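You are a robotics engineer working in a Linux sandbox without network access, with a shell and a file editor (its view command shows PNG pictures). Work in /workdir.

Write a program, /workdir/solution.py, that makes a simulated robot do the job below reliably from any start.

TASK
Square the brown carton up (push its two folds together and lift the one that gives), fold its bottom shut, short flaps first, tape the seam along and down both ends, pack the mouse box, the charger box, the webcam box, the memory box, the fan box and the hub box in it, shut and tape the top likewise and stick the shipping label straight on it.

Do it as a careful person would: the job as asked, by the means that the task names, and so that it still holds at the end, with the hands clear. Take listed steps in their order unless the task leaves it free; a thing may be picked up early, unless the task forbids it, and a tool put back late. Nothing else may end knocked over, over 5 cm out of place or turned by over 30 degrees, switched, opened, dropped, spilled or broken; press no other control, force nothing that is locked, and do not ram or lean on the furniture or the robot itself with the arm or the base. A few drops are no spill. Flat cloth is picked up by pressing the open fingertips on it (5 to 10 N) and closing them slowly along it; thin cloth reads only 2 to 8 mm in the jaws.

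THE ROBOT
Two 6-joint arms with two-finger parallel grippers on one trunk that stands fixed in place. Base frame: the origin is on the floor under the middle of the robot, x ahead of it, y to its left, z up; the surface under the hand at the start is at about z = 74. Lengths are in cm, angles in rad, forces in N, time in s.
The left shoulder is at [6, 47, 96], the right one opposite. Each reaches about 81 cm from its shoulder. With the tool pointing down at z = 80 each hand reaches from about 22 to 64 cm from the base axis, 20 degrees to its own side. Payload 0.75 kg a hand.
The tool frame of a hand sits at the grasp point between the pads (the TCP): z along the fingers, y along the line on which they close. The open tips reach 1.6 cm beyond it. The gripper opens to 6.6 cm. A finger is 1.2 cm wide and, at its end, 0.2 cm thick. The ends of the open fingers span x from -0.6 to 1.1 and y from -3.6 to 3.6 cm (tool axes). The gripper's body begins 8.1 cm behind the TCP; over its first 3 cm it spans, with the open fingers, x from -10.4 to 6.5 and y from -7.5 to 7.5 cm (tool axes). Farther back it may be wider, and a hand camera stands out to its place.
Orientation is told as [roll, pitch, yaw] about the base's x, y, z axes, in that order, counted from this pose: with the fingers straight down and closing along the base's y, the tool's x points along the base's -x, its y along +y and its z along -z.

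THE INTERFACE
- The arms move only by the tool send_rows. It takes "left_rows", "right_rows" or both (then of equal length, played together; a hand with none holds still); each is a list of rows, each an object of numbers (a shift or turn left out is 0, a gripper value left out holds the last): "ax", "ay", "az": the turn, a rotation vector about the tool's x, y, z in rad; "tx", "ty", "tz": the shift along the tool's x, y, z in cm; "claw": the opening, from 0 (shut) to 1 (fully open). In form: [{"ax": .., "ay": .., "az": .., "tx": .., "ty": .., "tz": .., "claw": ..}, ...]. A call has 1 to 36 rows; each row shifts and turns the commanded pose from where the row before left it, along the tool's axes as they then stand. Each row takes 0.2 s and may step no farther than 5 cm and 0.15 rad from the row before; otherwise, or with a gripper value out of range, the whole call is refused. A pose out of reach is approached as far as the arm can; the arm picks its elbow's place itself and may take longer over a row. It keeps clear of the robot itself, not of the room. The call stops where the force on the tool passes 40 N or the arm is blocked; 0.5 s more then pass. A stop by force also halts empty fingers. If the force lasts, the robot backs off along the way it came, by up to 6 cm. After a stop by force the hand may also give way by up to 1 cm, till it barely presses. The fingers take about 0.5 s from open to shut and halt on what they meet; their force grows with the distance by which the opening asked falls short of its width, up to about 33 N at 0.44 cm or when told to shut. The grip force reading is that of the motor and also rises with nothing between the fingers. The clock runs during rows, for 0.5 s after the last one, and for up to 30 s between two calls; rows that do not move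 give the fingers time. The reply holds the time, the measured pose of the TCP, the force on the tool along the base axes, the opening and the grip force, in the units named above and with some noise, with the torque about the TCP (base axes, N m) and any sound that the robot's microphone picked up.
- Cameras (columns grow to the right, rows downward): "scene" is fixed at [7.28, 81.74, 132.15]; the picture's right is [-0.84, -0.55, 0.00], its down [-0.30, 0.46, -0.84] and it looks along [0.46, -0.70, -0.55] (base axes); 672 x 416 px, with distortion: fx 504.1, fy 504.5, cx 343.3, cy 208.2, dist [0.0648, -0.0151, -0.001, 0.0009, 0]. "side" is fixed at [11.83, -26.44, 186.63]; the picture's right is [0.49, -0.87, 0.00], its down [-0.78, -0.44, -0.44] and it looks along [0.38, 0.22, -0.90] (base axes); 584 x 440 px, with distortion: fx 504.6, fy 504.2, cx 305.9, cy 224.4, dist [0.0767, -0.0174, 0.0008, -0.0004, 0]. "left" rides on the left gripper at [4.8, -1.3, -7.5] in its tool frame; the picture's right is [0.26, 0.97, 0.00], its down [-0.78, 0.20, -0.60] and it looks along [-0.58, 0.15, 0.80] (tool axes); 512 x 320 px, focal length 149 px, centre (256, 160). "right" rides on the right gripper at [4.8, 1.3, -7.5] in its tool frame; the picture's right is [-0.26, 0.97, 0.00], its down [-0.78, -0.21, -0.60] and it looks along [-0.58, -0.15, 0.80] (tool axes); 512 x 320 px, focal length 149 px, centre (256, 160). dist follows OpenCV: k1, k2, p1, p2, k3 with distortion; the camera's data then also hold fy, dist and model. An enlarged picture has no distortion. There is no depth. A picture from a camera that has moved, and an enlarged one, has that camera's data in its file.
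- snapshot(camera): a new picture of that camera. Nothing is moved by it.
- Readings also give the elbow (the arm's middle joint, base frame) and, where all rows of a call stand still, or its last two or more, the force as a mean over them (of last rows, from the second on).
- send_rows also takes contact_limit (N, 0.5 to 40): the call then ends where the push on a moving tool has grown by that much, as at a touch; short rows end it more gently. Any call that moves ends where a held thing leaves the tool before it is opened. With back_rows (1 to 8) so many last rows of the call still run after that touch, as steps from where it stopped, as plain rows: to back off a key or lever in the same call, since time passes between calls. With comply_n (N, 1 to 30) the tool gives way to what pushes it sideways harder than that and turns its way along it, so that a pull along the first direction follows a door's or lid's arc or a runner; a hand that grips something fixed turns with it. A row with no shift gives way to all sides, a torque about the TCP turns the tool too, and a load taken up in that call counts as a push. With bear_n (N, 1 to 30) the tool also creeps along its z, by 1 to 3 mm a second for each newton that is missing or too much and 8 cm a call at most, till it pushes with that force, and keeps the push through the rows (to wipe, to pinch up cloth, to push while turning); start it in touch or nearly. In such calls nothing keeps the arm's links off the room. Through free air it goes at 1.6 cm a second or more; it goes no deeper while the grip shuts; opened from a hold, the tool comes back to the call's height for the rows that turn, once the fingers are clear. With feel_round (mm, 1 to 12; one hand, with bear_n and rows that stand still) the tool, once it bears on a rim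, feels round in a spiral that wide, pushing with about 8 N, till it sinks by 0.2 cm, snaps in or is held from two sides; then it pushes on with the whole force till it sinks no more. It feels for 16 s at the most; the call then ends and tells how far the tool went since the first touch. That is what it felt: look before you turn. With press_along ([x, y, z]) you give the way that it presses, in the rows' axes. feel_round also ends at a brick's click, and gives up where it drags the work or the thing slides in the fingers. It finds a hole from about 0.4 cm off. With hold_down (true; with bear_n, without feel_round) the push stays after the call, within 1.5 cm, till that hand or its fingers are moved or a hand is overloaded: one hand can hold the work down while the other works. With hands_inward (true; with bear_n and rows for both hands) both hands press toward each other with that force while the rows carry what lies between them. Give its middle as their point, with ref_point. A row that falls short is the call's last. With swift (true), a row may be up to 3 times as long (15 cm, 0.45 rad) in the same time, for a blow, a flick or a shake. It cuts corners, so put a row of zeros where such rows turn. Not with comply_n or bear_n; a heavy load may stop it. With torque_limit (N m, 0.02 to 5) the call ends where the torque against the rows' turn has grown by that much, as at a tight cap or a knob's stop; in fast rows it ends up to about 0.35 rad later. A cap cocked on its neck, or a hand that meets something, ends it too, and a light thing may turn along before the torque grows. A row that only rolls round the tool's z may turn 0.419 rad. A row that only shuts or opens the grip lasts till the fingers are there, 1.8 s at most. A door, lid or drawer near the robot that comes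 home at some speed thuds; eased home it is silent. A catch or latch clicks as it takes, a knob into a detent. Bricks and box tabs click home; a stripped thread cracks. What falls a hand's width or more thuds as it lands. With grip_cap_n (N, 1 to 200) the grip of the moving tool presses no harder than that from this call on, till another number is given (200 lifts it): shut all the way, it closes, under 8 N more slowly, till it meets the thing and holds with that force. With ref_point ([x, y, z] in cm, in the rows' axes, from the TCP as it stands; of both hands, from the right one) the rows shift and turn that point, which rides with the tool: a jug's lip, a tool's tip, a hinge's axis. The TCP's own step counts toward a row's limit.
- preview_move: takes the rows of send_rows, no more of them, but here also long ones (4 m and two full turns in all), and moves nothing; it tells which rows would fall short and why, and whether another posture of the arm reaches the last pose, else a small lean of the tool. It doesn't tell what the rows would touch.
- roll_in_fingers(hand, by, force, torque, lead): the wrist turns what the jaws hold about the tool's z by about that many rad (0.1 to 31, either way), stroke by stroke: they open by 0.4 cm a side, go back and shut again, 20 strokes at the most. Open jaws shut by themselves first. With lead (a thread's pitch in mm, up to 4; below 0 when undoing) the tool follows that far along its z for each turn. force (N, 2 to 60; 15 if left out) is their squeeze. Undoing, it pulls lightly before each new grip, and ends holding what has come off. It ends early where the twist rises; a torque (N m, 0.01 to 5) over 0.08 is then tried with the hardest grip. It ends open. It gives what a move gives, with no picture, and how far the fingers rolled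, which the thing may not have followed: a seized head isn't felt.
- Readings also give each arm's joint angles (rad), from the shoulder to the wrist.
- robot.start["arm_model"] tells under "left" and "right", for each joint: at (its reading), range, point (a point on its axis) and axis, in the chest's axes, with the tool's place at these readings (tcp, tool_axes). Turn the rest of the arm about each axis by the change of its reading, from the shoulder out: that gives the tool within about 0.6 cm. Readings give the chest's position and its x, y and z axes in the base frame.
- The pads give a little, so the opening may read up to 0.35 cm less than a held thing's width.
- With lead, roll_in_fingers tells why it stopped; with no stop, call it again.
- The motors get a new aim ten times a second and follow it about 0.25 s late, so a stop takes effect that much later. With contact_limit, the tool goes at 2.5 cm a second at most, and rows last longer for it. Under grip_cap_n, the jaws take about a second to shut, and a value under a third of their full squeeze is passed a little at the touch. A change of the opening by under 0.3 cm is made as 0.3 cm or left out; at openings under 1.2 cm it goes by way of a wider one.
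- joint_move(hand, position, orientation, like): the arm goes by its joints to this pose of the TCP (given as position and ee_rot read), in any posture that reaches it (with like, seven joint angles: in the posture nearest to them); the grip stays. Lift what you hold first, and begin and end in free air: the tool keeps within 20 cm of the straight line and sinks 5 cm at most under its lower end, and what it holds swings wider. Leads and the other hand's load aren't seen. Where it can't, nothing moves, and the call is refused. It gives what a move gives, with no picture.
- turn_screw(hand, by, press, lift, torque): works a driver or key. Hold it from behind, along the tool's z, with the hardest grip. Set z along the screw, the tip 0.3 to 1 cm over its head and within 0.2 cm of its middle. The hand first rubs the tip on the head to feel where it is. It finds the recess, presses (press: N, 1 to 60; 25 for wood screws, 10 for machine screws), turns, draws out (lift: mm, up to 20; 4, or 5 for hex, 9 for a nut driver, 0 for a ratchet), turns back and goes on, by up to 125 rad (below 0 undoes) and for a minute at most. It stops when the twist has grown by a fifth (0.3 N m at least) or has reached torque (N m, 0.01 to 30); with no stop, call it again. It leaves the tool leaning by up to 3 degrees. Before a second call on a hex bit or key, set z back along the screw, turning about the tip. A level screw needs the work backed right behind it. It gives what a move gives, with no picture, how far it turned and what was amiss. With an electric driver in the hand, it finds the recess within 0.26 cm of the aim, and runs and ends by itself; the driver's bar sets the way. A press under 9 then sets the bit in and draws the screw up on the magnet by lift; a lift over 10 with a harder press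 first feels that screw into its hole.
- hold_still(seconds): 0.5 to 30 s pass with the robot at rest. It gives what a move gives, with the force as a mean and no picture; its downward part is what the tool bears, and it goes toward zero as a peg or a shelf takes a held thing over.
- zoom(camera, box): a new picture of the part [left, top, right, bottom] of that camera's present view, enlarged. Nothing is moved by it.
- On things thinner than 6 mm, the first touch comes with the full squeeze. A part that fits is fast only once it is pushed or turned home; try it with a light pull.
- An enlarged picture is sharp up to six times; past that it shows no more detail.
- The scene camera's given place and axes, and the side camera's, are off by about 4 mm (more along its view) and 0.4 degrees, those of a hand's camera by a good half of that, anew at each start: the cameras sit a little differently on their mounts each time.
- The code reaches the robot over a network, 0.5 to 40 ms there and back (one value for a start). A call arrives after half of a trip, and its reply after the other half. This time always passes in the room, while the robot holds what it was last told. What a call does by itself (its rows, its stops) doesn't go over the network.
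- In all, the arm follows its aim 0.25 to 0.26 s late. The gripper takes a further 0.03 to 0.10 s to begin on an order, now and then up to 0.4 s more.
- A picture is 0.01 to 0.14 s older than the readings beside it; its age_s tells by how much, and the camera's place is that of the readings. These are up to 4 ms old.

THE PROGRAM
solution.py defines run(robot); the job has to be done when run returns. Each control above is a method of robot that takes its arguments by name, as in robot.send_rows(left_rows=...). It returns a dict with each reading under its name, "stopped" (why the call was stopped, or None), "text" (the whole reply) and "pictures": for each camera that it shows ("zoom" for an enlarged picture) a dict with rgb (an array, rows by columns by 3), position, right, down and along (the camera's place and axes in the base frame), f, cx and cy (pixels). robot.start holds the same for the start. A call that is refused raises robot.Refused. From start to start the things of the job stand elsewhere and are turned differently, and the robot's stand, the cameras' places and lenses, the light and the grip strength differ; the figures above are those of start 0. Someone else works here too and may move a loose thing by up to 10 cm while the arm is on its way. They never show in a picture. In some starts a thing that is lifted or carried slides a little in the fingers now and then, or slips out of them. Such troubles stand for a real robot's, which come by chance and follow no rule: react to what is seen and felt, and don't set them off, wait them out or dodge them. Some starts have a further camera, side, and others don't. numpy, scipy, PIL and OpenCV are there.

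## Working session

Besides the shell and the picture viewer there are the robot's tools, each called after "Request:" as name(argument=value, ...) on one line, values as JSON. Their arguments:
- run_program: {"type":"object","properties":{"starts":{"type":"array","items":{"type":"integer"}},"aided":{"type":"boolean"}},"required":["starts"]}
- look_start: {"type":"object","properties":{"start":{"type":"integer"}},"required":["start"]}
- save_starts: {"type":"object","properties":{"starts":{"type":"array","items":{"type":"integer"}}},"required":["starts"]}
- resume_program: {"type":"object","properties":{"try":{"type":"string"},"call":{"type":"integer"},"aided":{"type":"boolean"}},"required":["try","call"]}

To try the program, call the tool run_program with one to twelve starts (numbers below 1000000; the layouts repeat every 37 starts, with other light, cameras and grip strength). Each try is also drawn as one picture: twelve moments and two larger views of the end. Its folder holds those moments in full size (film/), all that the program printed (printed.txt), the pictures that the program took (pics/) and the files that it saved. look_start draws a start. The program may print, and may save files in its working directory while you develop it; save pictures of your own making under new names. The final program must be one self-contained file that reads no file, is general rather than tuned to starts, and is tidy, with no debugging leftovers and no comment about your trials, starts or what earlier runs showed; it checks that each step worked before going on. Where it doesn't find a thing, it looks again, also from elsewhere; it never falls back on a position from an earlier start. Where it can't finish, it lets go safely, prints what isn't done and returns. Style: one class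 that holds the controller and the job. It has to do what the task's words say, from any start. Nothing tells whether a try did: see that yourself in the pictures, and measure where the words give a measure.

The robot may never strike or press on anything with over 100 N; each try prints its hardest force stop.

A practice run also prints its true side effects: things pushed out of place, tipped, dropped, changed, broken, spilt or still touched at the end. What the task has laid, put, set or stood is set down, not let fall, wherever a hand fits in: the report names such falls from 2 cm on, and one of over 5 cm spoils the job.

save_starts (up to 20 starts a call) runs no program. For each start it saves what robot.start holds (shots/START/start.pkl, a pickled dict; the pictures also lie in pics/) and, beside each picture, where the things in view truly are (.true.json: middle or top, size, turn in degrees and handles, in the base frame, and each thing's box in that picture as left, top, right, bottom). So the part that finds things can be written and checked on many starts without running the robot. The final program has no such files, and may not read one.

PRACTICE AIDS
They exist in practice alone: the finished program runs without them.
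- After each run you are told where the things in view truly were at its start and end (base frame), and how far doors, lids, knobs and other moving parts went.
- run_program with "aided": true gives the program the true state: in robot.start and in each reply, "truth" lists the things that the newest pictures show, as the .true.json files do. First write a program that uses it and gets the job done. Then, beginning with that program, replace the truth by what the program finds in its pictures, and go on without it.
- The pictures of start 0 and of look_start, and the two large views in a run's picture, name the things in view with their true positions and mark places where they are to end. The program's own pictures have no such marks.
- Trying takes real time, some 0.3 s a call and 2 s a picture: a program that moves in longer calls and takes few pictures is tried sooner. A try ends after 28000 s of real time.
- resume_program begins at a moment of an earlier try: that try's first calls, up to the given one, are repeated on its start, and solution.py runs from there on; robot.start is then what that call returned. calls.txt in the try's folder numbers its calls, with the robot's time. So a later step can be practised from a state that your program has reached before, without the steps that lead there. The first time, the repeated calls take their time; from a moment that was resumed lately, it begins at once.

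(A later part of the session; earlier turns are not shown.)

Request:
run_program(starts=[444,445,446,447,448,449,450,451,452,453,454,455], aided=true)

```text
start 444: the program ran to its end; ended at 783 s after 524 calls; force stops 1, the hardest at 62 N; side effects: parcel gun is still touched; picture: runs/133_start444/film.png
truly, at the start (base frame, cm): brown carton middle [39.1, 2.5, 74.2], turned -73.0 degrees; mouse box middle [54.9, 21.6, 75.9], turned -101.0 degrees; brown carton inside top [34.8, 1.2, 82.3], turned -73.0 degrees; charger box middle [32.4, 23.2, 75.7], turned 78.0 degrees; webcam box middle [65.2, -10.1, 76.3], turned -109.0 degrees; memory box middle [42.1, 21.8, 75.0], turned -161.0 degrees; fan box middle [36.3, 41.9, 75.2], turned 177.0 degrees; hub box middle [66.7, 40.3, 75.2], turned -7.0 degrees; shipping label middle [47.1, -50.6, 81.5], turned -83.0 degrees; brown carton back bottom flap middle [35.1, -15.5, 75.1], turned to 0.0 degrees (shut 90.0, open 0.0); brown carton back wall middle [43.8, -12.8, 75.1], turned to 178.0 degrees (shut 90.0, open 0.0); brown carton right bottom flap middle [36.3, -18.3, 74.5], turned to -0.0 degrees (shut 90.0, open 0.0); brown carton front bottom flap middle [30.4, -0.2, 74.2], turned to 0.0 degrees (shut 90.0, open 0.0); brown carton left bottom flap middle [29.9, 2.8, 74.8], turned to 0.0 degrees (shut 90.0, open 0.0); brown carton left wall middle [38.2, 5.3, 74.8], turned to 2.0 degrees (shut 90.0, open 0.0); brown carton back top flap middle [52.5, -10.1, 75.1], turned to 0.0 degrees (shut 90.0, open 0.0)
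truly, at the end (base frame, cm): brown carton middle [37.8, -3.6, 87.1], turned -5.0 degrees; mouse box middle [53.5, 54.3, 75.9], turned 61.0 degrees; brown carton inside top [38.6, 4.6, 91.6], turned -5.0 degrees; charger box middle [32.4, 54.3, 75.7], turned 150.0 degrees; webcam box middle [59.2, 42.3, 76.3], turned 30.0 degrees; memory box middle [41.4, 51.2, 75.0], turned -59.0 degrees; fan box middle [36.3, 41.9, 75.2], turned 177.0 degrees; hub box middle [49.0, 45.3, 75.2], turned -61.0 degrees; shipping label middle [47.2, -50.6, 81.5], turned -83.0 degrees; red tape gun middle [39.9, -34.3, 79.2], turned -65.0 degrees; brown carton back bottom flap middle [39.0, 9.5, 94.7], turned to 53.2 degrees (shut 90.0, open 0.0); brown carton front bottom flap middle [38.1, -0.3, 94.6], turned to 53.3 degrees (shut 90.0, open 0.0); brown carton left bottom flap middle [31.5, 5.3, 92.0], turned to 87.6 degrees (shut 90.0, open 0.0); brown carton right bottom flap middle [45.6, 3.9, 92.0], turned to 87.6 degrees (shut 90.0, open 0.0); brown carton back wall middle [39.3, 12.7, 87.1], turned to 89.8 degrees (shut 90.0, open 0.0); brown carton left wall middle [27.4, 5.6, 87.1], turned to 90.2 degrees (shut 90.0, open 0.0)
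truly, parts that move: brown carton back bottom flap turns from 90 (shut) to 0 (open) degrees: 0 at the start, -3.2 to 90.3 on the way, 53.2 at the end; brown carton back wall turns from 90 (shut) to 0 (open) degrees: 178 at the start, 45 to 178 on the way, 89.8 at the end; brown carton right bottom flap turns from 90 (shut) to 0 (open) degrees: -0 at the start, -0 to 141.2 on the way, 87.6 at the end; brown carton front bottom flap turns from 90 (shut) to 0 (open) degrees: 0 at the start, -1.4 to 90.3 on the way, 53.3 at the end; brown carton left bottom flap turns from 90 (shut) to 0 (open) degrees: 0 at the start, 0 to 143 on the way, 87.6 at the end; brown carton left wall turns from 90 (shut) to 0 (open) degrees: 2 at the start, 2 to 96.2 on the way, 90.2 at the end; brown carton back top flap turns from 90 (shut) to 0 (open) degrees: 0 at the start, -0.2 to 0.1 on the way, -0.1 at the end; brown carton left top flap turns from 90 (shut) to 0 (open) degrees: 0 at the start, 0 to 0 on the way, 0 at the end
Trouble: dropped
Trouble: dropped
Trouble: the arm stopped short (stopped in row 23 (right hand): the held thing left the tool; the commanded pose is now the measured one)
Trouble: dropped
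Trouble: there is no way for the tape gun
Trouble: the arm stopped short (stopped in row 35 (right hand): the force on the tool passed its limit at 62 N (the readings are from after the stop); the commanded pose is now the measured one)
Not done: shut and tape the bottom

start 445: the program ran to its end; ended at 792 s after 526 calls; force stops 0; side effects: parcel front bottom is still touched; parcel back bottom is still touched; picture: runs/133_start445/film.png
truly, at the start (base frame, cm): brown carton middle [38.3, 0.1, 74.2], turned -60.0 degrees; mouse box middle [47.7, 19.9, 75.9], turned -99.0 degrees; brown carton inside top [34.4, -2.1, 82.3], turned -60.0 degrees; charger box middle [48.5, 30.9, 75.7], turned -175.0 degrees; webcam box middle [62.9, 34.0, 76.3], turned 23.0 degrees; memory box middle [32.7, 25.1, 75.0], turned -41.0 degrees; fan box middle [37.7, 43.3, 75.2], turned -104.0 degrees; hub box middle [58.2, 22.9, 75.2], turned 21.0 degrees; shipping label middle [49.6, -48.4, 81.5], turned -85.0 degrees; brown carton back bottom flap middle [38.2, -18.3, 75.1], turned to 0.0 degrees (shut 90.0, open 0.0); brown carton front bottom flap middle [30.3, -4.4, 74.2], turned to 0.0 degrees (shut 90.0, open 0.0); brown carton left bottom flap middle [29.2, -1.6, 74.8], turned to 0.0 degrees (shut 90.0, open 0.0); brown carton back wall middle [46.2, -13.8, 75.1], turned to 178.0 degrees (shut 90.0, open 0.0); brown carton right bottom flap middle [40.0, -20.7, 74.5], turned to -0.0 degrees (shut 90.0, open 0.0); brown carton left wall middle [36.8, 2.7, 74.8], turned to 2.0 degrees (shut 90.0, open 0.0); brown carton right wall middle [47.7, -16.4, 74.5], turned to 2.0 degrees (shut 90.0, open 0.0)
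truly, at the end (base frame, cm): brown carton middle [39.1, -4.7, 87.1], turned -4.0 degrees; mouse box middle [53.4, 54.1, 75.9], turned 0.0 degrees; brown carton inside top [39.6, 3.5, 91.6], turned -4.0 degrees; charger box middle [59.4, 43.6, 75.7], turned -90.0 degrees; webcam box middle [62.9, 34.0, 76.3], turned 23.0 degrees; memory box middle [34.0, 54.0, 75.0], turned -60.0 degrees; fan box middle [37.7, 43.3, 75.2], turned -104.0 degrees; hub box middle [44.5, 50.9, 75.2], turned -150.0 degrees; shipping label middle [49.6, -48.4, 81.5], turned -85.0 degrees; brown carton back bottom flap middle [39.6, 7.6, 92.3], turned to 89.2 degrees (shut 90.0, open 0.0); brown carton front bottom flap middle [39.4, -0.6, 92.2], turned to 90.3 degrees (shut 90.0, open 0.0); brown carton left bottom flap middle [32.4, 4.0, 91.8], turned to 90.1 degrees (shut 90.0, open 0.0); brown carton right bottom flap middle [46.6, 2.9, 91.8], turned to 90.0 degrees (shut 90.0, open 0.0); brown carton back wall middle [39.9, 11.7, 87.1], turned to 88.8 degrees (shut 90.0, open 0.0); brown carton left wall middle [28.3, 4.2, 87.1], turned to 91.2 degrees (shut 90.0, open 0.0); red tape gun middle [52.5, -31.1, 76.9], turned 7.0 degrees
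truly, parts that move: brown carton back bottom flap turns from 90 (shut) to 0 (open) degrees: 0 at the start, -2.4 to 90.3 on the way, 89.2 at the end; brown carton front bottom flap turns from 90 (shut) to 0 (open) degrees: 0 at the start, -0.7 to 90.3 on the way, 90.3 at the end; brown carton left bottom flap turns from 90 (shut) to 0 (open) degrees: 0 at the start, 0 to 142.4 on the way, 90.1 at the end; brown carton back wall turns from 90 (shut) to 0 (open) degrees: 178 at the start, 45 to 178 on the way, 88.8 at the end; brown carton right bottom flap turns from 90 (shut) to 0 (open) degrees: -0 at the start, -0 to 142.2 on the way, 90 at the end; brown carton left wall turns from 90 (shut) to 0 (open) degrees: 2 at the start, 2 to 100.2 on the way, 91.2 at the end; brown carton right wall turns from 90 (shut) to 0 (open) degrees: 2 at the start, 2 to 135 on the way, 91.2 at the end; brown carton left top flap turns from 90 (shut) to 0 (open) degrees: 0 at the start, 0 to 0 on the way, 0 at the end
Trouble: dropped
Trouble: dropped
Trouble: dropped
Trouble: dropped

start 446: the program ran to its end; ended at 765 s after 469 calls; force stops 1, the hardest at 40 N; side effects: parcel gun is still touched; picture: runs/133_start446/film.png
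truly, at the start (base frame, cm): brown carton middle [42.0, 12.6, 74.2], turned -89.0 degrees; mouse box middle [36.4, 30.5, 75.9], turned -1.0 degrees; brown carton inside top [37.5, 12.5, 82.3], turned -89.0 degrees; charger box middle [41.8, 40.4, 75.7], turned -80.0 degrees; webcam box middle [49.4, 29.5, 76.3], turned -32.0 degrees; memory box middle [69.6, 39.2, 75.0], turned 28.0 degrees; fan box middle [56.1, 42.7, 75.2], turned -35.0 degrees; hub box middle [61.8, 15.4, 75.2], turned 8.0 degrees; shipping label middle [57.3, -41.5, 81.5], turned -74.0 degrees; brown carton back bottom flap middle [33.1, -3.5, 75.1], turned to 0.0 degrees (shut 90.0, open 0.0); brown carton back wall middle [42.2, -3.4, 75.1], turned to 178.0 degrees (shut 90.0, open 0.0); brown carton front bottom flap middle [32.8, 12.5, 74.2], turned to 0.0 degrees (shut 90.0, open 0.0); brown carton left bottom flap middle [33.2, 15.5, 74.8], turned to 0.0 degrees (shut 90.0, open 0.0); brown carton left wall middle [41.9, 15.6, 74.8], turned to 2.0 degrees (shut 90.0, open 0.0); brown carton back top flap middle [51.4, -3.2, 75.1], turned to 0.0 degrees (shut 90.0, open 0.0); brown carton left top flap middle [50.7, 15.8, 74.8], turned to 0.0 degrees (shut 90.0, open 0.0)
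truly, at the end (base frame, cm): brown carton middle [28.4, 23.5, 87.1], turned -12.0 degrees; mouse box middle [51.8, 59.8, 75.9], turned 91.0 degrees; brown carton inside top [30.2, 31.4, 91.6], turned -12.0 degrees; charger box middle [41.8, 42.8, 75.7], turned -102.0 degrees; webcam box middle [59.4, 52.5, 76.3], turned -60.0 degrees; memory box middle [38.9, 59.7, 75.0], turned 150.0 degrees; fan box middle [56.1, 42.7, 75.2], turned -35.0 degrees; hub box middle [44.5, 52.3, 75.2], turned -91.0 degrees; shipping label middle [57.3, -41.5, 81.5], turned -74.0 degrees; brown carton back bottom flap middle [30.8, 36.4, 94.7], turned to 53.1 degrees (shut 90.0, open 0.0); brown carton back wall middle [31.5, 39.5, 87.1], turned to 88.5 degrees (shut 90.0, open 0.0); brown carton left bottom flap middle [23.1, 33.1, 91.9], turned to 88.5 degrees (shut 90.0, open 0.0); brown carton left wall middle [19.1, 33.9, 87.1], turned to 91.5 degrees (shut 90.0, open 0.0); brown carton right bottom flap middle [36.9, 29.9, 91.9], turned to 88.4 degrees (shut 90.0, open 0.0); brown carton front bottom flap middle [29.1, 26.5, 94.8], turned to 50.4 degrees (shut 90.0, open 0.0); brown carton back top flap middle [31.5, 39.4, 78.0], turned to 1.8 degrees (shut 90.0, open 0.0)
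truly, parts that move: brown carton back bottom flap turns from 90 (shut) to 0 (open) degrees: 0 at the start, -3.2 to 90.3 on the way, 53.1 at the end; brown carton back wall turns from 90 (shut) to 0 (open) degrees: 178 at the start, 45 to 178 on the way, 88.5 at the end; brown carton front bottom flap turns from 90 (shut) to 0 (open) degrees: 0 at the start, -1.1 to 90.3 on the way, 50.4 at the end; brown carton left bottom flap turns from 90 (shut) to 0 (open) degrees: 0 at the start, 0 to 143.4 on the way, 88.5 at the end; brown carton left wall turns from 90 (shut) to 0 (open) degrees: 2 at the start, 2 to 97.9 on the way, 91.5 at the end; brown carton back top flap turns from 90 (shut) to 0 (open) degrees: 0 at the start, -1.7 to 3.9 on the way, 1.8 at the end; brown carton left top flap turns from 90 (shut) to 0 (open) degrees: 0 at the start, 0 to 0 on the way, 0 at the end; brown carton front top flap turns from 90 (shut) to 0 (open) degrees: 0 at the start, -1.2 to 4.3 on the way, 4 at the end
Trouble: dropped
Trouble: the gun is not to be seen
Trouble: the arm stopped short (stopped in row 17 (left hand): the force on the tool passed its limit at 40 N (the readings are from after the stop); the commanded pose is now the measured one)
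Trouble: a pose is out of reach
Trouble: a pose is out of reach
Not done: shut and tape the bottom

start 447: the program ran to its end; ended at 778 s after 509 calls; force stops 0; side effects: parcel front bottom is still touched; parcel back bottom is still touched; picture: runs/133_start447/film.png
truly, at the start (base frame, cm): brown carton middle [42.5, 5.9, 74.2], turned -77.0 degrees; mouse box middle [42.3, 24.4, 75.9], turned 79.0 degrees; brown carton inside top [38.2, 4.9, 82.3], turned -77.0 degrees; charger box middle [55.9, 46.9, 75.7], turned 85.0 degrees; webcam box middle [59.0, 33.5, 76.3], turned 60.0 degrees; memory box middle [46.5, 37.8, 75.0], turned -180.0 degrees; fan box middle [57.6, 20.2, 75.2], turned -49.0 degrees; hub box middle [35.9, 35.6, 75.2], turned -171.0 degrees; shipping label middle [61.4, -43.8, 81.5], turned -104.0 degrees; brown carton back bottom flap middle [37.2, -11.8, 75.1], turned to 0.0 degrees (shut 90.0, open 0.0); brown carton front bottom flap middle [33.6, 3.8, 74.2], turned to 0.0 degrees (shut 90.0, open 0.0); brown carton left bottom flap middle [33.3, 6.9, 74.8], turned to 0.0 degrees (shut 90.0, open 0.0); brown carton right bottom flap middle [38.3, -14.6, 74.5], turned to -0.0 degrees (shut 90.0, open 0.0); brown carton back wall middle [46.1, -9.7, 75.1], turned to 178.0 degrees (shut 90.0, open 0.0); brown carton left wall middle [41.9, 8.8, 74.8], turned to 2.0 degrees (shut 90.0, open 0.0); brown carton right wall middle [46.8, -12.7, 74.5], turned to 2.0 degrees (shut 90.0, open 0.0)
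truly, at the end (base frame, cm): brown carton middle [38.2, -4.8, 87.1], turned -7.0 degrees; mouse box middle [58.6, 59.6, 75.9], turned 120.0 degrees; brown carton inside top [39.2, 3.3, 91.6], turned -7.0 degrees; charger box middle [55.9, 46.9, 75.7], turned 85.0 degrees; webcam box middle [39.0, 58.1, 76.3], turned 90.0 degrees; memory box middle [46.5, 37.8, 75.0], turned -180.0 degrees; fan box middle [47.9, 55.1, 75.2], turned 0.0 degrees; hub box middle [35.9, 35.6, 75.2], turned -171.0 degrees; shipping label middle [61.4, -43.8, 81.5], turned -104.0 degrees; brown carton back bottom flap middle [39.3, 7.5, 92.2], turned to 89.6 degrees (shut 90.0, open 0.0); brown carton front bottom flap middle [38.7, -0.7, 92.2], turned to 90.3 degrees (shut 90.0, open 0.0); brown carton left bottom flap middle [32.0, 4.4, 91.8], turned to 90.1 degrees (shut 90.0, open 0.0); brown carton right bottom flap middle [46.1, 2.3, 91.8], turned to 90.0 degrees (shut 90.0, open 0.0); brown carton back wall middle [39.9, 11.5, 87.1], turned to 88.5 degrees (shut 90.0, open 0.0); brown carton left wall middle [27.9, 4.8, 87.1], turned to 91.5 degrees (shut 90.0, open 0.0); brown carton right wall middle [50.1, 2.0, 87.1], turned to 91.5 degrees (shut 90.0, open 0.0)
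truly, parts that move: brown carton back bottom flap turns from 90 (shut) to 0 (open) degrees: 0 at the start, -2.9 to 90.3 on the way, 89.6 at the end; brown carton front bottom flap turns from 90 (shut) to 0 (open) degrees: 0 at the start, -1.6 to 90.3 on the way, 90.3 at the end; brown carton left bottom flap turns from 90 (shut) to 0 (open) degrees: 0 at the start, 0 to 142.3 on the way, 90.1 at the end; brown carton right bottom flap turns from 90 (shut) to 0 (open) degrees: -0 at the start, -0 to 141.7 on the way, 90 at the end; brown carton back wall turns from 90 (shut) to 0 (open) degrees: 178 at the start, 45 to 178 on the way, 88.5 at the end; brown carton left wall turns from 90 (shut) to 0 (open) degrees: 2 at the start, 2 to 99.8 on the way, 91.5 at the end; brown carton right wall turns from 90 (shut) to 0 (open) degrees: 2 at the start, 2 to 135 on the way, 91.5 at the end; brown carton left top flap turns from 90 (shut) to 0 (open) degrees: 0 at the start, 0 to 0 on the way, 0 at the end
Trouble: dropped
Trouble: dropped
Trouble: dropped
Trouble: dropped

start 448: the program ran to its end; ended at 971 s after 653 calls; force stops 0; side effects: parcel gun on the floor; picture: runs/133_start448/film.png
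truly, at the start (base frame, cm): mouse box middle [33.2, 18.3, 75.9], turned -71.0 degrees; brown carton inside top [40.0, 1.3, 82.3], turned -91.0 degrees; charger box middle [42.4, 34.0, 75.7], turned -69.0 degrees; webcam box middle [63.4, 16.1, 76.3], turned -46.0 degrees; memory box middle [45.3, 21.3, 75.0], turned 156.0 degrees; fan box middle [65.4, -11.1, 75.2], turned 79.0 degrees; hub box middle [55.2, 27.7, 75.2], turned -3.0 degrees; shipping label middle [64.2, -56.7, 81.5], turned -97.0 degrees; brown carton back bottom flap middle [35.2, -14.6, 75.1], turned to 0.0 degrees (shut 90.0, open 0.0); brown carton right bottom flap middle [35.5, -17.6, 74.5], turned to -0.0 degrees (shut 90.0, open 0.0); brown carton left bottom flap middle [35.8, 4.4, 74.8], turned to 0.0 degrees (shut 90.0, open 0.0); brown carton front bottom flap middle [35.3, 1.4, 74.2], turned to 0.0 degrees (shut 90.0, open 0.0); brown carton back wall middle [44.3, -14.7, 75.1], turned to 178.0 degrees (shut 90.0, open 0.0); brown carton right wall middle [44.3, -17.8, 74.5], turned to 2.0 degrees (shut 90.0, open 0.0); brown carton left wall middle [44.5, 4.3, 74.8], turned to 2.0 degrees (shut 90.0, open 0.0); brown carton back top flap middle [53.4, -14.8, 75.1], turned to 0.0 degrees (shut 90.0, open 0.0)
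truly, at the end (base frame, cm): brown carton middle [30.9, 14.2, 87.1], turned -18.0 degrees; mouse box middle [59.7, 44.2, 75.9], turned -30.0 degrees; brown carton inside top [33.4, 22.0, 91.6], turned -18.0 degrees; charger box middle [43.5, 38.1, 75.7], turned -102.0 degrees; webcam box middle [55.1, 34.7, 76.3], turned -32.0 degrees; memory box middle [32.6, 46.6, 75.0], turned 87.0 degrees; fan box middle [31.6, 41.8, 75.2], turned -3.0 degrees; hub box middle [49.3, 44.4, 75.2], turned -61.0 degrees; shipping label middle [64.2, -56.7, 81.5], turned -97.0 degrees; brown carton back bottom flap middle [34.9, 26.7, 94.7], turned to 53.2 degrees (shut 90.0, open 0.0); brown carton back wall middle [35.9, 29.8, 87.1], turned to 90.1 degrees (shut 90.0, open 0.0); brown carton left bottom flap middle [26.6, 24.2, 92.0], turned to 87.4 degrees (shut 90.0, open 0.0); brown carton left wall middle [22.8, 25.5, 87.1], turned to 89.9 degrees (shut 90.0, open 0.0); brown carton back top flap middle [36.0, 29.9, 78.0], turned to -1.7 degrees (shut 90.0, open 0.0); brown carton front bottom flap middle [31.9, 17.3, 94.7], turned to 52.8 degrees (shut 90.0, open 0.0); brown carton right bottom flap middle [40.2, 19.8, 92.0], turned to 87.4 degrees (shut 90.0, open 0.0)
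truly, parts that move: brown carton back bottom flap turns from 90 (shut) to 0 (open) degrees: 0 at the start, -3.2 to 90.3 on the way, 53.2 at the end; brown carton right bottom flap turns from 90 (shut) to 0 (open) degrees: -0 at the start, -0 to 140.7 on the way, 87.4 at the end; brown carton left bottom flap turns from 90 (shut) to 0 (open) degrees: 0 at the start, 0 to 141.3 on the way, 87.4 at the end; brown carton front bottom flap turns from 90 (shut) to 0 (open) degrees: 0 at the start, -0.7 to 90.3 on the way, 52.8 at the end; brown carton back wall turns from 90 (shut) to 0 (open) degrees: 178 at the start, 45 to 178 on the way, 90.1 at the end; brown carton right wall turns from 90 (shut) to 0 (open) degrees: 2 at the start, 2 to 135 on the way, 89.9 at the end; brown carton left wall turns from 90 (shut) to 0 (open) degrees: 2 at the start, 2 to 100 on the way, 89.9 at the end; brown carton back top flap turns from 90 (shut) to 0 (open) degrees: 0 at the start, -1.7 to 1.9 on the way, -1.7 at the end
Trouble: dropped
Trouble: dropped
Trouble: dropped
Trouble: the gun is not to be seen
Trouble: the gun is not to be seen
Not done: shut and tape the bottom

start 449: the program ran to its end; ended at 639 s after 408 calls; force stops 1, the hardest at 40 N; side effects: parcel gun is still touched; picture: runs/133_start449/film.png
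truly, at the start (base frame, cm): brown carton middle [41.7, -3.6, 74.2], turned -82.0 degrees; mouse box middle [34.0, 18.5, 75.9], turned 46.0 degrees; brown carton inside top [37.3, -4.2, 82.3], turned -82.0 degrees; charger box middle [35.3, 33.2, 75.7], turned -143.0 degrees; webcam box middle [60.9, 9.8, 76.3], turned 8.0 degrees; memory box middle [54.3, 35.0, 75.0], turned -154.0 degrees; fan box middle [51.9, 13.6, 75.2], turned -48.0 degrees; hub box middle [69.4, 30.0, 75.2], turned 24.0 degrees; shipping label middle [48.9, -55.9, 81.5], turned -86.0 degrees; brown carton left wall middle [41.3, -0.6, 74.8], turned to 2.0 degrees (shut 90.0, open 0.0); brown carton left bottom flap middle [32.6, -1.8, 74.8], turned to 0.0 degrees (shut 90.0, open 0.0); brown carton left top flap middle [49.9, 0.6, 74.8], turned to 0.0 degrees (shut 90.0, open 0.0); brown carton front bottom flap middle [32.7, -4.9, 74.2], turned to 0.0 degrees (shut 90.0, open 0.0); brown carton front top flap middle [50.7, -2.3, 74.2], turned to 0.0 degrees (shut 90.0, open 0.0); brown carton back bottom flap middle [34.9, -20.7, 75.1], turned to 0.0 degrees (shut 90.0, open 0.0); brown carton back wall middle [43.9, -19.4, 75.1], turned to 178.0 degrees (shut 90.0, open 0.0)
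truly, at the end (base frame, cm): brown carton middle [37.3, -9.0, 87.1], turned -4.0 degrees; mouse box middle [57.8, 49.5, 75.9], turned -150.0 degrees; brown carton inside top [37.9, -0.8, 91.6], turned -4.0 degrees; charger box middle [35.3, 33.2, 75.7], turned -143.0 degrees; webcam box middle [32.4, 52.5, 76.3], turned -180.0 degrees; memory box middle [54.3, 35.0, 75.0], turned -154.0 degrees; fan box middle [47.5, 49.6, 75.2], turned 0.0 degrees; hub box middle [40.2, 49.4, 75.2], turned 179.0 degrees; shipping label middle [48.9, -55.9, 81.5], turned -86.0 degrees; red tape gun middle [36.7, -40.5, 89.8], turned 3.0 degrees; label feeder middle [51.5, -55.7, 77.7], turned -86.0 degrees; brown carton front bottom flap middle [37.5, -5.7, 94.6], turned to 53.3 degrees (shut 90.0, open 0.0); brown carton front top flap middle [37.3, -8.9, 78.0], turned to 0.7 degrees (shut 90.0, open 0.0); brown carton left bottom flap middle [30.6, -0.3, 92.0], turned to 88.1 degrees (shut 90.0, open 0.0); brown carton right bottom flap middle [44.8, -1.3, 92.0], turned to 88.1 degrees (shut 90.0, open 0.0); brown carton left wall middle [26.6, -0.1, 87.1], turned to 91.0 degrees (shut 90.0, open 0.0)
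truly, parts that move: brown carton left wall turns from 90 (shut) to 0 (open) degrees: 2 at the start, 2 to 135 on the way, 91 at the end; brown carton left bottom flap turns from 90 (shut) to 0 (open) degrees: 0 at the start, 0 to 141.6 on the way, 88.1 at the end; brown carton left top flap turns from 90 (shut) to 0 (open) degrees: 0 at the start, 0 to 0 on the way, 0 at the end; brown carton front bottom flap turns from 90 (shut) to 0 (open) degrees: 0 at the start, -1 to 90.3 on the way, 53.3 at the end; brown carton front top flap turns from 90 (shut) to 0 (open) degrees: 0 at the start, 0 to 5.5 on the way, 0.7 at the end; brown carton back bottom flap turns from 90 (shut) to 0 (open) degrees: 0 at the start, -2.4 to 90.3 on the way, 52.7 at the end; brown carton back wall turns from 90 (shut) to 0 (open) degrees: 178 at the start, 45 to 178 on the way, 89 at the end; brown carton back top flap turns from 90 (shut) to 0 (open) degrees: 0 at the start, -2.6 to 1.3 on the way, 1.3 at the end
Trouble: the arm stopped short (stopped in row 8 (right hand): the force on the tool passed its limit at 40 N (the readings are from after the stop); the commanded pose is now the measured one)
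Trouble: dropped
Trouble: dropped
Trouble: a pose is out of reach
Trouble: a pose is out of reach
Trouble: a pose is out of reach
Trouble: a pose is out of reach
Not done: shut and tape the bottom

start 450: the program ran to its end; ended at 821 s after 530 calls; force stops 0; side effects: parcel gun on the floor; picture: runs/133_start450/film.png
truly, at the start (base frame, cm): brown carton middle [43.0, 13.0, 74.2], turned -90.0 degrees; mouse box middle [49.8, 50.6, 75.9], turned -77.0 degrees; brown carton inside top [38.5, 13.0, 82.3], turned -90.0 degrees; charger box middle [32.5, 31.7, 75.7], turned 103.0 degrees; webcam box middle [48.8, 29.0, 76.3], turned 131.0 degrees; memory box middle [64.0, 42.2, 75.0], turned 107.0 degrees; fan box middle [36.4, 49.2, 75.2], turned 29.0 degrees; hub box middle [64.3, 8.3, 75.2], turned -172.0 degrees; shipping label middle [53.5, -37.5, 81.5], turned -90.0 degrees; brown carton back bottom flap middle [33.9, -3.0, 75.1], turned to 0.0 degrees (shut 90.0, open 0.0); brown carton back wall middle [43.0, -3.0, 75.1], turned to 178.0 degrees (shut 90.0, open 0.0); brown carton front bottom flap middle [33.9, 13.0, 74.2], turned to 0.0 degrees (shut 90.0, open 0.0); brown carton left bottom flap middle [34.3, 16.0, 74.8], turned to 0.0 degrees (shut 90.0, open 0.0); brown carton left wall middle [43.0, 16.0, 74.8], turned to 2.0 degrees (shut 90.0, open 0.0); brown carton back top flap middle [52.1, -3.0, 75.1], turned to 0.0 degrees (shut 90.0, open 0.0); brown carton left top flap middle [51.7, 16.0, 74.8], turned to 0.0 degrees (shut 90.0, open 0.0)
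truly, at the end (base frame, cm): brown carton middle [37.7, 22.0, 87.1], turned 16.0 degrees; mouse box middle [49.8, 50.6, 75.9], turned -77.0 degrees; brown carton inside top [35.5, 29.9, 91.6], turned 16.0 degrees; charger box middle [44.6, 60.0, 75.7], turned 119.0 degrees; webcam box middle [32.6, 58.6, 76.3], turned -120.0 degrees; memory box middle [64.0, 42.2, 75.0], turned 107.0 degrees; fan box middle [36.4, 49.2, 75.2], turned 29.0 degrees; hub box middle [56.7, 58.1, 75.2], turned -154.0 degrees; shipping label middle [53.5, -37.5, 81.5], turned -90.0 degrees; brown carton back bottom flap middle [33.6, 34.5, 94.6], turned to 53.2 degrees (shut 90.0, open 0.0); brown carton back wall middle [32.7, 37.6, 87.1], turned to 87.9 degrees (shut 90.0, open 0.0); brown carton left bottom flap middle [28.3, 28.0, 91.9], turned to 88.8 degrees (shut 90.0, open 0.0); brown carton right bottom flap middle [42.1, 31.6, 91.9], turned to 88.8 degrees (shut 90.0, open 0.0); brown carton front bottom flap middle [36.8, 25.2, 94.7], turned to 53.1 degrees (shut 90.0, open 0.0); brown carton back top flap middle [32.7, 37.5, 78.0], turned to 1.9 degrees (shut 90.0, open 0.0); brown carton right wall middle [45.9, 32.8, 87.1], turned to 92.1 degrees (shut 90.0, open 0.0)
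truly, parts that move: brown carton back bottom flap turns from 90 (shut) to 0 (open) degrees: 0 at the start, -2.6 to 90.3 on the way, 53.2 at the end; brown carton back wall turns from 90 (shut) to 0 (open) degrees: 178 at the start, 45 to 178 on the way, 87.9 at the end; brown carton front bottom flap turns from 90 (shut) to 0 (open) degrees: 0 at the start, -1.4 to 90.3 on the way, 53.1 at the end; brown carton left bottom flap turns from 90 (shut) to 0 (open) degrees: 0 at the start, 0 to 142.2 on the way, 88.8 at the end; brown carton left wall turns from 90 (shut) to 0 (open) degrees: 2 at the start, 2 to 98.4 on the way, 92.1 at the end; brown carton back top flap turns from 90 (shut) to 0 (open) degrees: 0 at the start, -0.8 to 1.9 on the way, 1.9 at the end; brown carton left top flap turns from 90 (shut) to 0 (open) degrees: 0 at the start, 0 to 0 on the way, 0 at the end; brown carton front top flap turns from 90 (shut) to 0 (open) degrees: 0 at the start, -1 to 5.8 on the way, -0.9 at the end
Trouble: dropped
Trouble: dropped
Trouble: dropped
Trouble: dropped
Trouble: the gun is not to be seen
Not done: shut and tape the bottom

start 451: the program ran to its end; ended at 764 s after 499 calls; force stops 0; side effects: none; picture: runs/133_start451/film.png
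truly, at the start (base frame, cm): brown carton middle [38.3, 10.3, 74.2], turned -70.0 degrees; mouse box middle [47.7, 34.4, 75.9], turned -76.0 degrees; brown carton inside top [34.1, 8.8, 82.3], turned -70.0 degrees; charger box middle [32.4, 45.8, 75.7], turned 35.0 degrees; webcam box middle [61.7, 29.8, 76.3], turned -133.0 degrees; memory box middle [44.0, 44.7, 75.0], turned -122.0 degrees; fan box middle [53.6, 48.4, 75.2], turned -87.0 degrees; hub box middle [60.6, 19.7, 75.2], turned -98.0 degrees; shipping label middle [61.9, -39.9, 81.5], turned -82.0 degrees; brown carton front bottom flap middle [29.7, 7.3, 74.2], turned to 0.0 degrees (shut 90.0, open 0.0); brown carton left bottom flap middle [29.1, 10.2, 74.8], turned to 0.0 degrees (shut 90.0, open 0.0); brown carton back bottom flap middle [35.1, -7.8, 75.1], turned to 0.0 degrees (shut 90.0, open 0.0); brown carton left wall middle [37.3, 13.1, 74.8], turned to 2.0 degrees (shut 90.0, open 0.0); brown carton back wall middle [43.7, -4.8, 75.1], turned to 178.0 degrees (shut 90.0, open 0.0); brown carton front top flap middle [46.9, 13.4, 74.2], turned to 0.0 degrees (shut 90.0, open 0.0); brown carton left top flap middle [45.6, 16.1, 74.8], turned to 0.0 degrees (shut 90.0, open 0.0)
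truly, at the end (base frame, cm): brown carton middle [38.6, -0.5, 87.1], turned -6.0 degrees; mouse box middle [40.3, 57.1, 75.9], turned 30.0 degrees; brown carton inside top [39.5, 7.6, 91.6], turned -6.0 degrees; charger box middle [32.4, 45.8, 75.7], turned 35.0 degrees; webcam box middle [50.7, 57.2, 76.3], turned -59.0 degrees; memory box middle [44.0, 44.7, 75.0], turned -122.0 degrees; fan box middle [53.6, 48.4, 75.2], turned -87.0 degrees; hub box middle [59.7, 57.1, 75.2], turned 1.0 degrees; shipping label middle [61.9, -39.9, 81.5], turned -82.0 degrees; red tape gun middle [35.7, -34.4, 76.9], turned 9.0 degrees; brown carton back wall middle [40.0, 15.8, 87.1], turned to 88.8 degrees (shut 90.0, open 0.0); brown carton back bottom flap middle [39.7, 12.6, 94.6], turned to 53.2 degrees (shut 90.0, open 0.0)
truly, parts that move: brown carton front bottom flap turns from 90 (shut) to 0 (open) degrees: 0 at the start, -1.4 to 90.3 on the way, 53.3 at the end; brown carton left bottom flap turns from 90 (shut) to 0 (open) degrees: 0 at the start, 0 to 141.7 on the way, 88.3 at the end; brown carton back bottom flap turns from 90 (shut) to 0 (open) degrees: 0 at the start, -2.6 to 90.3 on the way, 53.2 at the end; brown carton left wall turns from 90 (shut) to 0 (open) degrees: 2 at the start, 2 to 98.4 on the way, 91.2 at the end; brown carton back wall turns from 90 (shut) to 0 (open) degrees: 178 at the start, 45 to 178 on the way, 88.8 at the end; brown carton front top flap turns from 90 (shut) to 0 (open) degrees: 0 at the start, 0 to 6.3 on the way, 6.3 at the end; brown carton left top flap turns from 90 (shut) to 0 (open) degrees: 0 at the start, 0 to 0 on the way, 0 at the end; brown carton back top flap turns from 90 (shut) to 0 (open) degrees: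 0 at the start, -2.2 to 2.2 on the way, 1.8 at the end
Trouble: dropped
Trouble: dropped
Trouble: dropped
Trouble: there is no way for the tape gun
Trouble: dropped
Not done: shut and tape the bottom

start 452: the program ran to its end; ended at 727 s after 475 calls; force stops 0; side effects: none; picture: runs/133_start452/film.png
truly, at the start (base frame, cm): brown carton middle [43.0, 8.0, 74.2], turned -90.0 degrees; mouse box middle [33.2, 27.2, 75.9], turned 12.0 degrees; brown carton inside top [38.5, 8.0, 82.3], turned -90.0 degrees; charger box middle [30.3, 40.2, 75.7], turned 48.0 degrees; webcam box middle [51.0, 28.0, 76.3], turned -36.0 degrees; memory box middle [66.5, 32.8, 75.0], turned 133.0 degrees; fan box middle [45.7, 41.0, 75.2], turned 129.0 degrees; hub box middle [63.4, 43.7, 75.2], turned 66.0 degrees; shipping label middle [53.5, -42.5, 81.5], turned -90.0 degrees; brown carton back bottom flap middle [33.9, -8.0, 75.1], turned to 0.0 degrees (shut 90.0, open 0.0); brown carton right bottom flap middle [34.3, -11.0, 74.5], turned to -0.0 degrees (shut 90.0, open 0.0); brown carton front bottom flap middle [33.9, 8.0, 74.2], turned to 0.0 degrees (shut 90.0, open 0.0); brown carton back wall middle [43.0, -8.0, 75.1], turned to 178.0 degrees (shut 90.0, open 0.0); brown carton left bottom flap middle [34.3, 11.0, 74.8], turned to 0.0 degrees (shut 90.0, open 0.0); brown carton left wall middle [43.0, 11.0, 74.8], turned to 2.0 degrees (shut 90.0, open 0.0); brown carton back top flap middle [52.1, -8.0, 75.1], turned to 0.0 degrees (shut 90.0, open 0.0)
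truly, at the end (base frame, cm): brown carton middle [37.4, -2.3, 87.1], turned -5.0 degrees; mouse box middle [48.4, 54.4, 75.9], turned 151.0 degrees; brown carton inside top [38.1, 5.9, 91.6], turned -5.0 degrees; charger box middle [30.3, 40.2, 75.7], turned 48.0 degrees; webcam box middle [58.9, 53.2, 76.3], turned 31.0 degrees; memory box middle [39.7, 54.2, 75.0], turned 150.0 degrees; fan box middle [45.7, 41.0, 75.2], turned 129.0 degrees; hub box middle [63.4, 43.7, 75.2], turned 66.0 degrees; shipping label middle [56.2, -42.9, 81.5], turned -87.0 degrees; red tape gun middle [38.6, -33.3, 76.9], turned -21.0 degrees; label feeder middle [58.8, -42.8, 77.7], turned -87.0 degrees
truly, parts that move: brown carton back bottom flap turns from 90 (shut) to 0 (open) degrees: 0 at the start, -3.2 to 90.3 on the way, 53.1 at the end; brown carton right bottom flap turns from 90 (shut) to 0 (open) degrees: -0 at the start, -0 to 141.7 on the way, 88.2 at the end; brown carton front bottom flap turns from 90 (shut) to 0 (open) degrees: 0 at the start, -1.1 to 90.3 on the way, 53.2 at the end; brown carton back wall turns from 90 (shut) to 0 (open) degrees: 178 at the start, 45 to 178 on the way, 89 at the end; brown carton left bottom flap turns from 90 (shut) to 0 (open) degrees: 0 at the start, 0 to 143.1 on the way, 88.2 at the end; brown carton left wall turns from 90 (shut) to 0 (open) degrees: 2 at the start, 2 to 100.3 on the way, 91 at the end; brown carton back top flap turns from 90 (shut) to 0 (open) degrees: 0 at the start, 0 to 0.5 on the way, 0.2 at the end; brown carton left top flap turns from 90 (shut) to 0 (open) degrees: 0 at the start, 0 to 0 on the way, 0 at the end
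Trouble: dropped
Trouble: there is no way for the tape gun
Trouble: the arm stopped short (stopped in row 5 (right hand): the held thing left the tool; the commanded pose is now the measured one)
Trouble: dropped
Trouble: dropped
Not done: shut and tape the bottom

start 453: the program ran to its end; ended at 778 s after 498 calls; force stops 0; side effects: none; picture: runs/133_start453/film.png
truly, at the start (base frame, cm): mouse box middle [39.3, 37.3, 75.9], turned 123.0 degrees; brown carton inside top [36.5, 14.7, 82.3], turned -82.0 degrees; charger box middle [37.7, 55.3, 75.7], turned -169.0 degrees; webcam box middle [62.6, 10.4, 76.3], turned -96.0 degrees; memory box middle [67.7, 36.6, 75.0], turned -47.0 degrees; fan box middle [51.7, 38.1, 75.2], turned -90.0 degrees; hub box middle [54.6, 57.9, 75.2], turned 49.0 degrees; shipping label middle [47.3, -32.7, 81.5], turned -85.0 degrees; brown carton back bottom flap middle [34.0, -1.8, 75.1], turned to 0.0 degrees (shut 90.0, open 0.0); brown carton right bottom flap middle [34.8, -4.7, 74.5], turned to -0.0 degrees (shut 90.0, open 0.0); brown carton back wall middle [43.1, -0.6, 75.1], turned to 178.0 degrees (shut 90.0, open 0.0); brown carton front bottom flap middle [31.9, 14.1, 74.2], turned to 0.0 degrees (shut 90.0, open 0.0); brown carton left bottom flap middle [31.9, 17.1, 74.8], turned to 0.0 degrees (shut 90.0, open 0.0); brown carton left wall middle [40.5, 18.2, 74.8], turned to 2.0 degrees (shut 90.0, open 0.0); brown carton back top flap middle [52.1, 0.6, 75.1], turned to 0.0 degrees (shut 90.0, open 0.0); brown carton front top flap middle [50.0, 16.5, 74.2], turned to 0.0 degrees (shut 90.0, open 0.0)
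truly, at the end (base frame, cm): brown carton middle [37.9, 9.2, 87.1], turned -22.0 degrees; mouse box middle [32.9, 64.6, 75.9], turned 120.0 degrees; brown carton inside top [41.0, 16.8, 91.6], turned -22.0 degrees; charger box middle [37.7, 55.3, 75.7], turned -169.0 degrees; webcam box middle [60.0, 63.1, 76.3], turned -120.0 degrees; memory box middle [46.5, 55.6, 75.0], turned 31.0 degrees; fan box middle [51.7, 38.1, 75.2], turned -90.0 degrees; hub box middle [54.6, 57.9, 75.2], turned 49.0 degrees; shipping label middle [47.4, -32.7, 81.5], turned -85.0 degrees; brown carton back bottom flap middle [42.7, 21.5, 94.7], turned to 52.1 degrees (shut 90.0, open 0.0); brown carton left bottom flap middle [34.3, 19.6, 92.0], turned to 87.9 degrees (shut 90.0, open 0.0); brown carton left wall middle [30.5, 21.0, 87.1], turned to 90.7 degrees (shut 90.0, open 0.0); brown carton back wall middle [43.9, 24.4, 87.1], turned to 89.3 degrees (shut 90.0, open 0.0); label feeder middle [50.0, -32.5, 77.7], turned -85.0 degrees; brown carton left top flap middle [30.5, 21.0, 78.4], turned to 0.0 degrees (shut 90.0, open 0.0); brown carton back top flap middle [43.8, 24.3, 78.0], turned to 1.7 degrees (shut 90.0, open 0.0)
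truly, parts that move: brown carton back bottom flap turns from 90 (shut) to 0 (open) degrees: 0 at the start, -3.2 to 90.3 on the way, 52.1 at the end; brown carton right bottom flap turns from 90 (shut) to 0 (open) degrees: -0 at the start, -0 to 140.9 on the way, 88 at the end; brown carton back wall turns from 90 (shut) to 0 (open) degrees: 178 at the start, 45 to 178 on the way, 89.3 at the end; brown carton front bottom flap turns from 90 (shut) to 0 (open) degrees: 0 at the start, -1 to 90.3 on the way, 53.1 at the end; brown carton left bottom flap turns from 90 (shut) to 0 (open) degrees: 0 at the start, 0 to 143.6 on the way, 87.9 at the end; brown carton left wall turns from 90 (shut) to 0 (open) degrees: 2 at the start, 2 to 98.7 on the way, 90.7 at the end; brown carton back top flap turns from 90 (shut) to 0 (open) degrees: 0 at the start, -0.6 to 1.8 on the way, 1.7 at the end; brown carton front top flap turns from 90 (shut) to 0 (open) degrees: 0 at the start, -1 to 5.7 on the way, -1 at the end
Trouble: dropped
Trouble: dropped
Trouble: there is no way for the tape gun
Trouble: the arm stopped short (stopped in row 33 (right hand): the held thing left the tool; the commanded pose is now the measured one)
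Trouble: the gun is not to be seen
Not done: shut and tape the bottom

start 454: the program ran to its end; ended at 714 s after 467 calls; force stops 0; side effects: parcel gun is still touched; picture: runs/133_start454/film.png
truly, at the start (base frame, cm): brown carton middle [41.1, 10.6, 74.2], turned -91.0 degrees; mouse box middle [70.8, 46.6, 75.9], turned 119.0 degrees; brown carton inside top [36.6, 10.7, 82.3], turned -91.0 degrees; charger box middle [42.2, 31.9, 75.7], turned 55.0 degrees; webcam box middle [52.8, 47.9, 76.3], turned -32.0 degrees; memory box middle [36.9, 43.9, 75.0], turned -102.0 degrees; fan box middle [61.3, 27.3, 75.2], turned -67.0 degrees; hub box middle [70.7, 33.9, 75.2], turned 109.0 degrees; shipping label middle [62.4, -37.3, 81.5], turned -88.0 degrees; brown carton back bottom flap middle [31.8, -5.2, 75.1], turned to 0.0 degrees (shut 90.0, open 0.0); brown carton back wall middle [40.9, -5.3, 75.1], turned to 178.0 degrees (shut 90.0, open 0.0); brown carton front bottom flap middle [31.9, 10.7, 74.2], turned to 0.0 degrees (shut 90.0, open 0.0); brown carton left bottom flap middle [32.3, 13.7, 74.8], turned to 0.0 degrees (shut 90.0, open 0.0); brown carton left wall middle [41.1, 13.7, 74.8], turned to 2.0 degrees (shut 90.0, open 0.0); brown carton back top flap middle [50.0, -5.4, 75.1], turned to 0.0 degrees (shut 90.0, open 0.0); brown carton left top flap middle [49.8, 13.6, 74.8], turned to 0.0 degrees (shut 90.0, open 0.0)
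truly, at the end (base frame, cm): brown carton middle [37.1, -1.1, 87.1], turned -9.0 degrees; mouse box middle [44.7, 64.5, 75.9], turned 150.0 degrees; brown carton inside top [38.4, 7.0, 91.6], turned -9.0 degrees; charger box middle [35.6, 54.0, 75.7], turned 120.0 degrees; webcam box middle [52.8, 47.9, 76.3], turned -32.0 degrees; memory box middle [36.9, 43.9, 75.0], turned -102.0 degrees; fan box middle [52.2, 58.7, 75.2], turned -60.0 degrees; hub box middle [59.7, 55.7, 75.2], turned 150.0 degrees; shipping label middle [62.4, -37.3, 81.5], turned -88.0 degrees; red tape gun middle [35.7, -35.1, 89.0], turned 14.0 degrees; brown carton back bottom flap middle [38.9, 11.9, 94.7], turned to 53.2 degrees (shut 90.0, open 0.0); brown carton left bottom flap middle [31.2, 8.2, 92.0], turned to 88.0 degrees (shut 90.0, open 0.0); brown carton front bottom flap middle [37.6, 2.2, 94.6], turned to 53.3 degrees (shut 90.0, open 0.0); brown carton right bottom flap middle [45.3, 5.9, 92.0], turned to 88.0 degrees (shut 90.0, open 0.0); brown carton back wall middle [39.4, 15.1, 87.1], turned to 89.2 degrees (shut 90.0, open 0.0); brown carton left wall middle [27.2, 8.7, 87.1], turned to 90.8 degrees (shut 90.0, open 0.0)
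truly, parts that move: brown carton back bottom flap turns from 90 (shut) to 0 (open) degrees: 0 at the start, -2.5 to 90.3 on the way, 53.2 at the end; brown carton back wall turns from 90 (shut) to 0 (open) degrees: 178 at the start, 45 to 178 on the way, 89.2 at the end; brown carton front bottom flap turns from 90 (shut) to 0 (open) degrees: 0 at the start, -1.3 to 90.3 on the way, 53.3 at the end; brown carton left bottom flap turns from 90 (shut) to 0 (open) degrees: 0 at the start, 0 to 141.8 on the way, 88 at the end; brown carton left wall turns from 90 (shut) to 0 (open) degrees: 2 at the start, 2 to 97.6 on the way, 90.8 at the end; brown carton back top flap turns from 90 (shut) to 0 (open) degrees: 0 at the start, -0.6 to 1.8 on the way, 1.6 at the end; brown carton left top flap turns from 90 (shut) to 0 (open) degrees: 0 at the start, 0 to 0 on the way, 0 at the end; brown carton front top flap turns from 90 (shut) to 0 (open) degrees: 0 at the start, 0 to 7.1 on the way, 7.1 at the end
Trouble: dropped
Trouble: dropped
Trouble: dropped
Trouble: dropped
Trouble: a pose is out of reach
Trouble: a pose is out of reach
Not done: shut and tape the bottom

start 455: the program ran to its end; ended at 1090 s after 667 calls; force stops 1, the hardest at 47 N; side effects: parcel gun is still touched; picture: runs/133_start455/film.png
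truly, at the start (base frame, cm): brown carton middle [43.0, 13.0, 74.2], turned -90.0 degrees; mouse box middle [31.7, 37.5, 75.9], turned -166.0 degrees; brown carton inside top [38.5, 13.0, 82.3], turned -90.0 degrees; charger box middle [34.0, 50.0, 75.7], turned -77.0 degrees; webcam box middle [46.8, 29.4, 76.3], turned -106.0 degrees; memory box middle [62.6, 34.1, 75.0], turned -77.0 degrees; fan box middle [65.3, 11.9, 75.2], turned 164.0 degrees; hub box middle [56.7, 46.6, 75.2], turned -32.0 degrees; shipping label middle [53.5, -37.5, 81.5], turned -90.0 degrees; brown carton back bottom flap middle [33.9, -3.0, 75.1], turned to 0.0 degrees (shut 90.0, open 0.0); brown carton front bottom flap middle [33.9, 13.0, 74.2], turned to 0.0 degrees (shut 90.0, open 0.0); brown carton back wall middle [43.0, -3.0, 75.1], turned to 178.0 degrees (shut 90.0, open 0.0); brown carton left bottom flap middle [34.3, 16.0, 74.8], turned to 0.0 degrees (shut 90.0, open 0.0); brown carton left wall middle [43.0, 16.0, 74.8], turned to 2.0 degrees (shut 90.0, open 0.0); brown carton back top flap middle [52.1, -3.0, 75.1], turned to 0.0 degrees (shut 90.0, open 0.0); brown carton front top flap middle [52.1, 13.0, 74.2], turned to 0.0 degrees (shut 90.0, open 0.0)
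truly, at the end (base frame, cm): brown carton middle [34.0, 44.2, 93.5], turned 16.0 degrees; mouse box middle [55.0, 58.1, 75.9], turned 0.0 degrees; brown carton inside top [32.5, 50.4, 86.7], turned 16.0 degrees; charger box middle [33.8, 50.4, 75.7], turned -82.0 degrees; webcam box middle [44.6, 59.8, 76.3], turned 30.0 degrees; memory box middle [34.0, 58.3, 75.0], turned -90.0 degrees; fan box middle [47.5, 51.4, 75.2], turned -156.0 degrees; hub box middle [56.7, 46.6, 75.2], turned -32.0 degrees; shipping label middle [53.5, -37.5, 81.5], turned -90.0 degrees; brown carton front bottom flap middle [31.7, 52.3, 92.9], turned to 42.6 degrees (shut 90.0, open 0.0); brown carton left bottom flap middle [25.7, 48.8, 86.6], turned to 87.8 degrees (shut 90.0, open 0.0); brown carton right bottom flap middle [39.4, 52.7, 87.0], turned to 88.2 degrees (shut 90.0, open 0.0); brown carton back bottom flap middle [31.8, 54.6, 82.7], turned to 51.7 degrees (shut 90.0, open 0.0); brown carton left wall middle [23.1, 43.2, 85.2], turned to 88.7 degrees (shut 90.0, open 0.0); brown carton front top flap middle [36.5, 35.7, 91.3], turned to -1.1 degrees (shut 90.0, open 0.0); brown carton right wall middle [44.6, 49.3, 86.0], turned to 88.7 degrees (shut 90.0, open 0.0)
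truly, parts that move: brown carton back bottom flap turns from 90 (shut) to 0 (open) degrees: 0 at the start, -3.3 to 90.3 on the way, 51.7 at the end; brown carton front bottom flap turns from 90 (shut) to 0 (open) degrees: 0 at the start, -1.2 to 90.3 on the way, 42.6 at the end; brown carton back wall turns from 90 (shut) to 0 (open) degrees: 178 at the start, 45 to 178 on the way, 91.3 at the end; brown carton left bottom flap turns from 90 (shut) to 0 (open) degrees: 0 at the start, 0 to 142.4 on the way, 87.8 at the end; brown carton left wall turns from 90 (shut) to 0 (open) degrees: 2 at the start, 2 to 97.6 on the way, 88.7 at the end; brown carton back top flap turns from 90 (shut) to 0 (open) degrees: 0 at the start, -2.4 to 2.2 on the way, 1.3 at the end; brown carton front top flap turns from 90 (shut) to 0 (open) degrees: 0 at the start, -1.1 to 6.3 on the way, -1.1 at the end; brown carton left top flap turns from 90 (shut) to 0 (open) degrees: 0 at the start, 0 to 0.6 on the way, 0.6 at the end
Trouble: dropped
Trouble: the gun is not to be seen
Trouble: the arm stopped short (stopped in row 19 (left hand): the force on the tool passed its limit at 47 N (the readings are from after the stop); the commanded pose is now the measured one)
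Trouble: the gun is not to be seen
Trouble: the carton is not to be seen
Trouble: the carton is not to be seen
Not done: shut and tape the bottom
```

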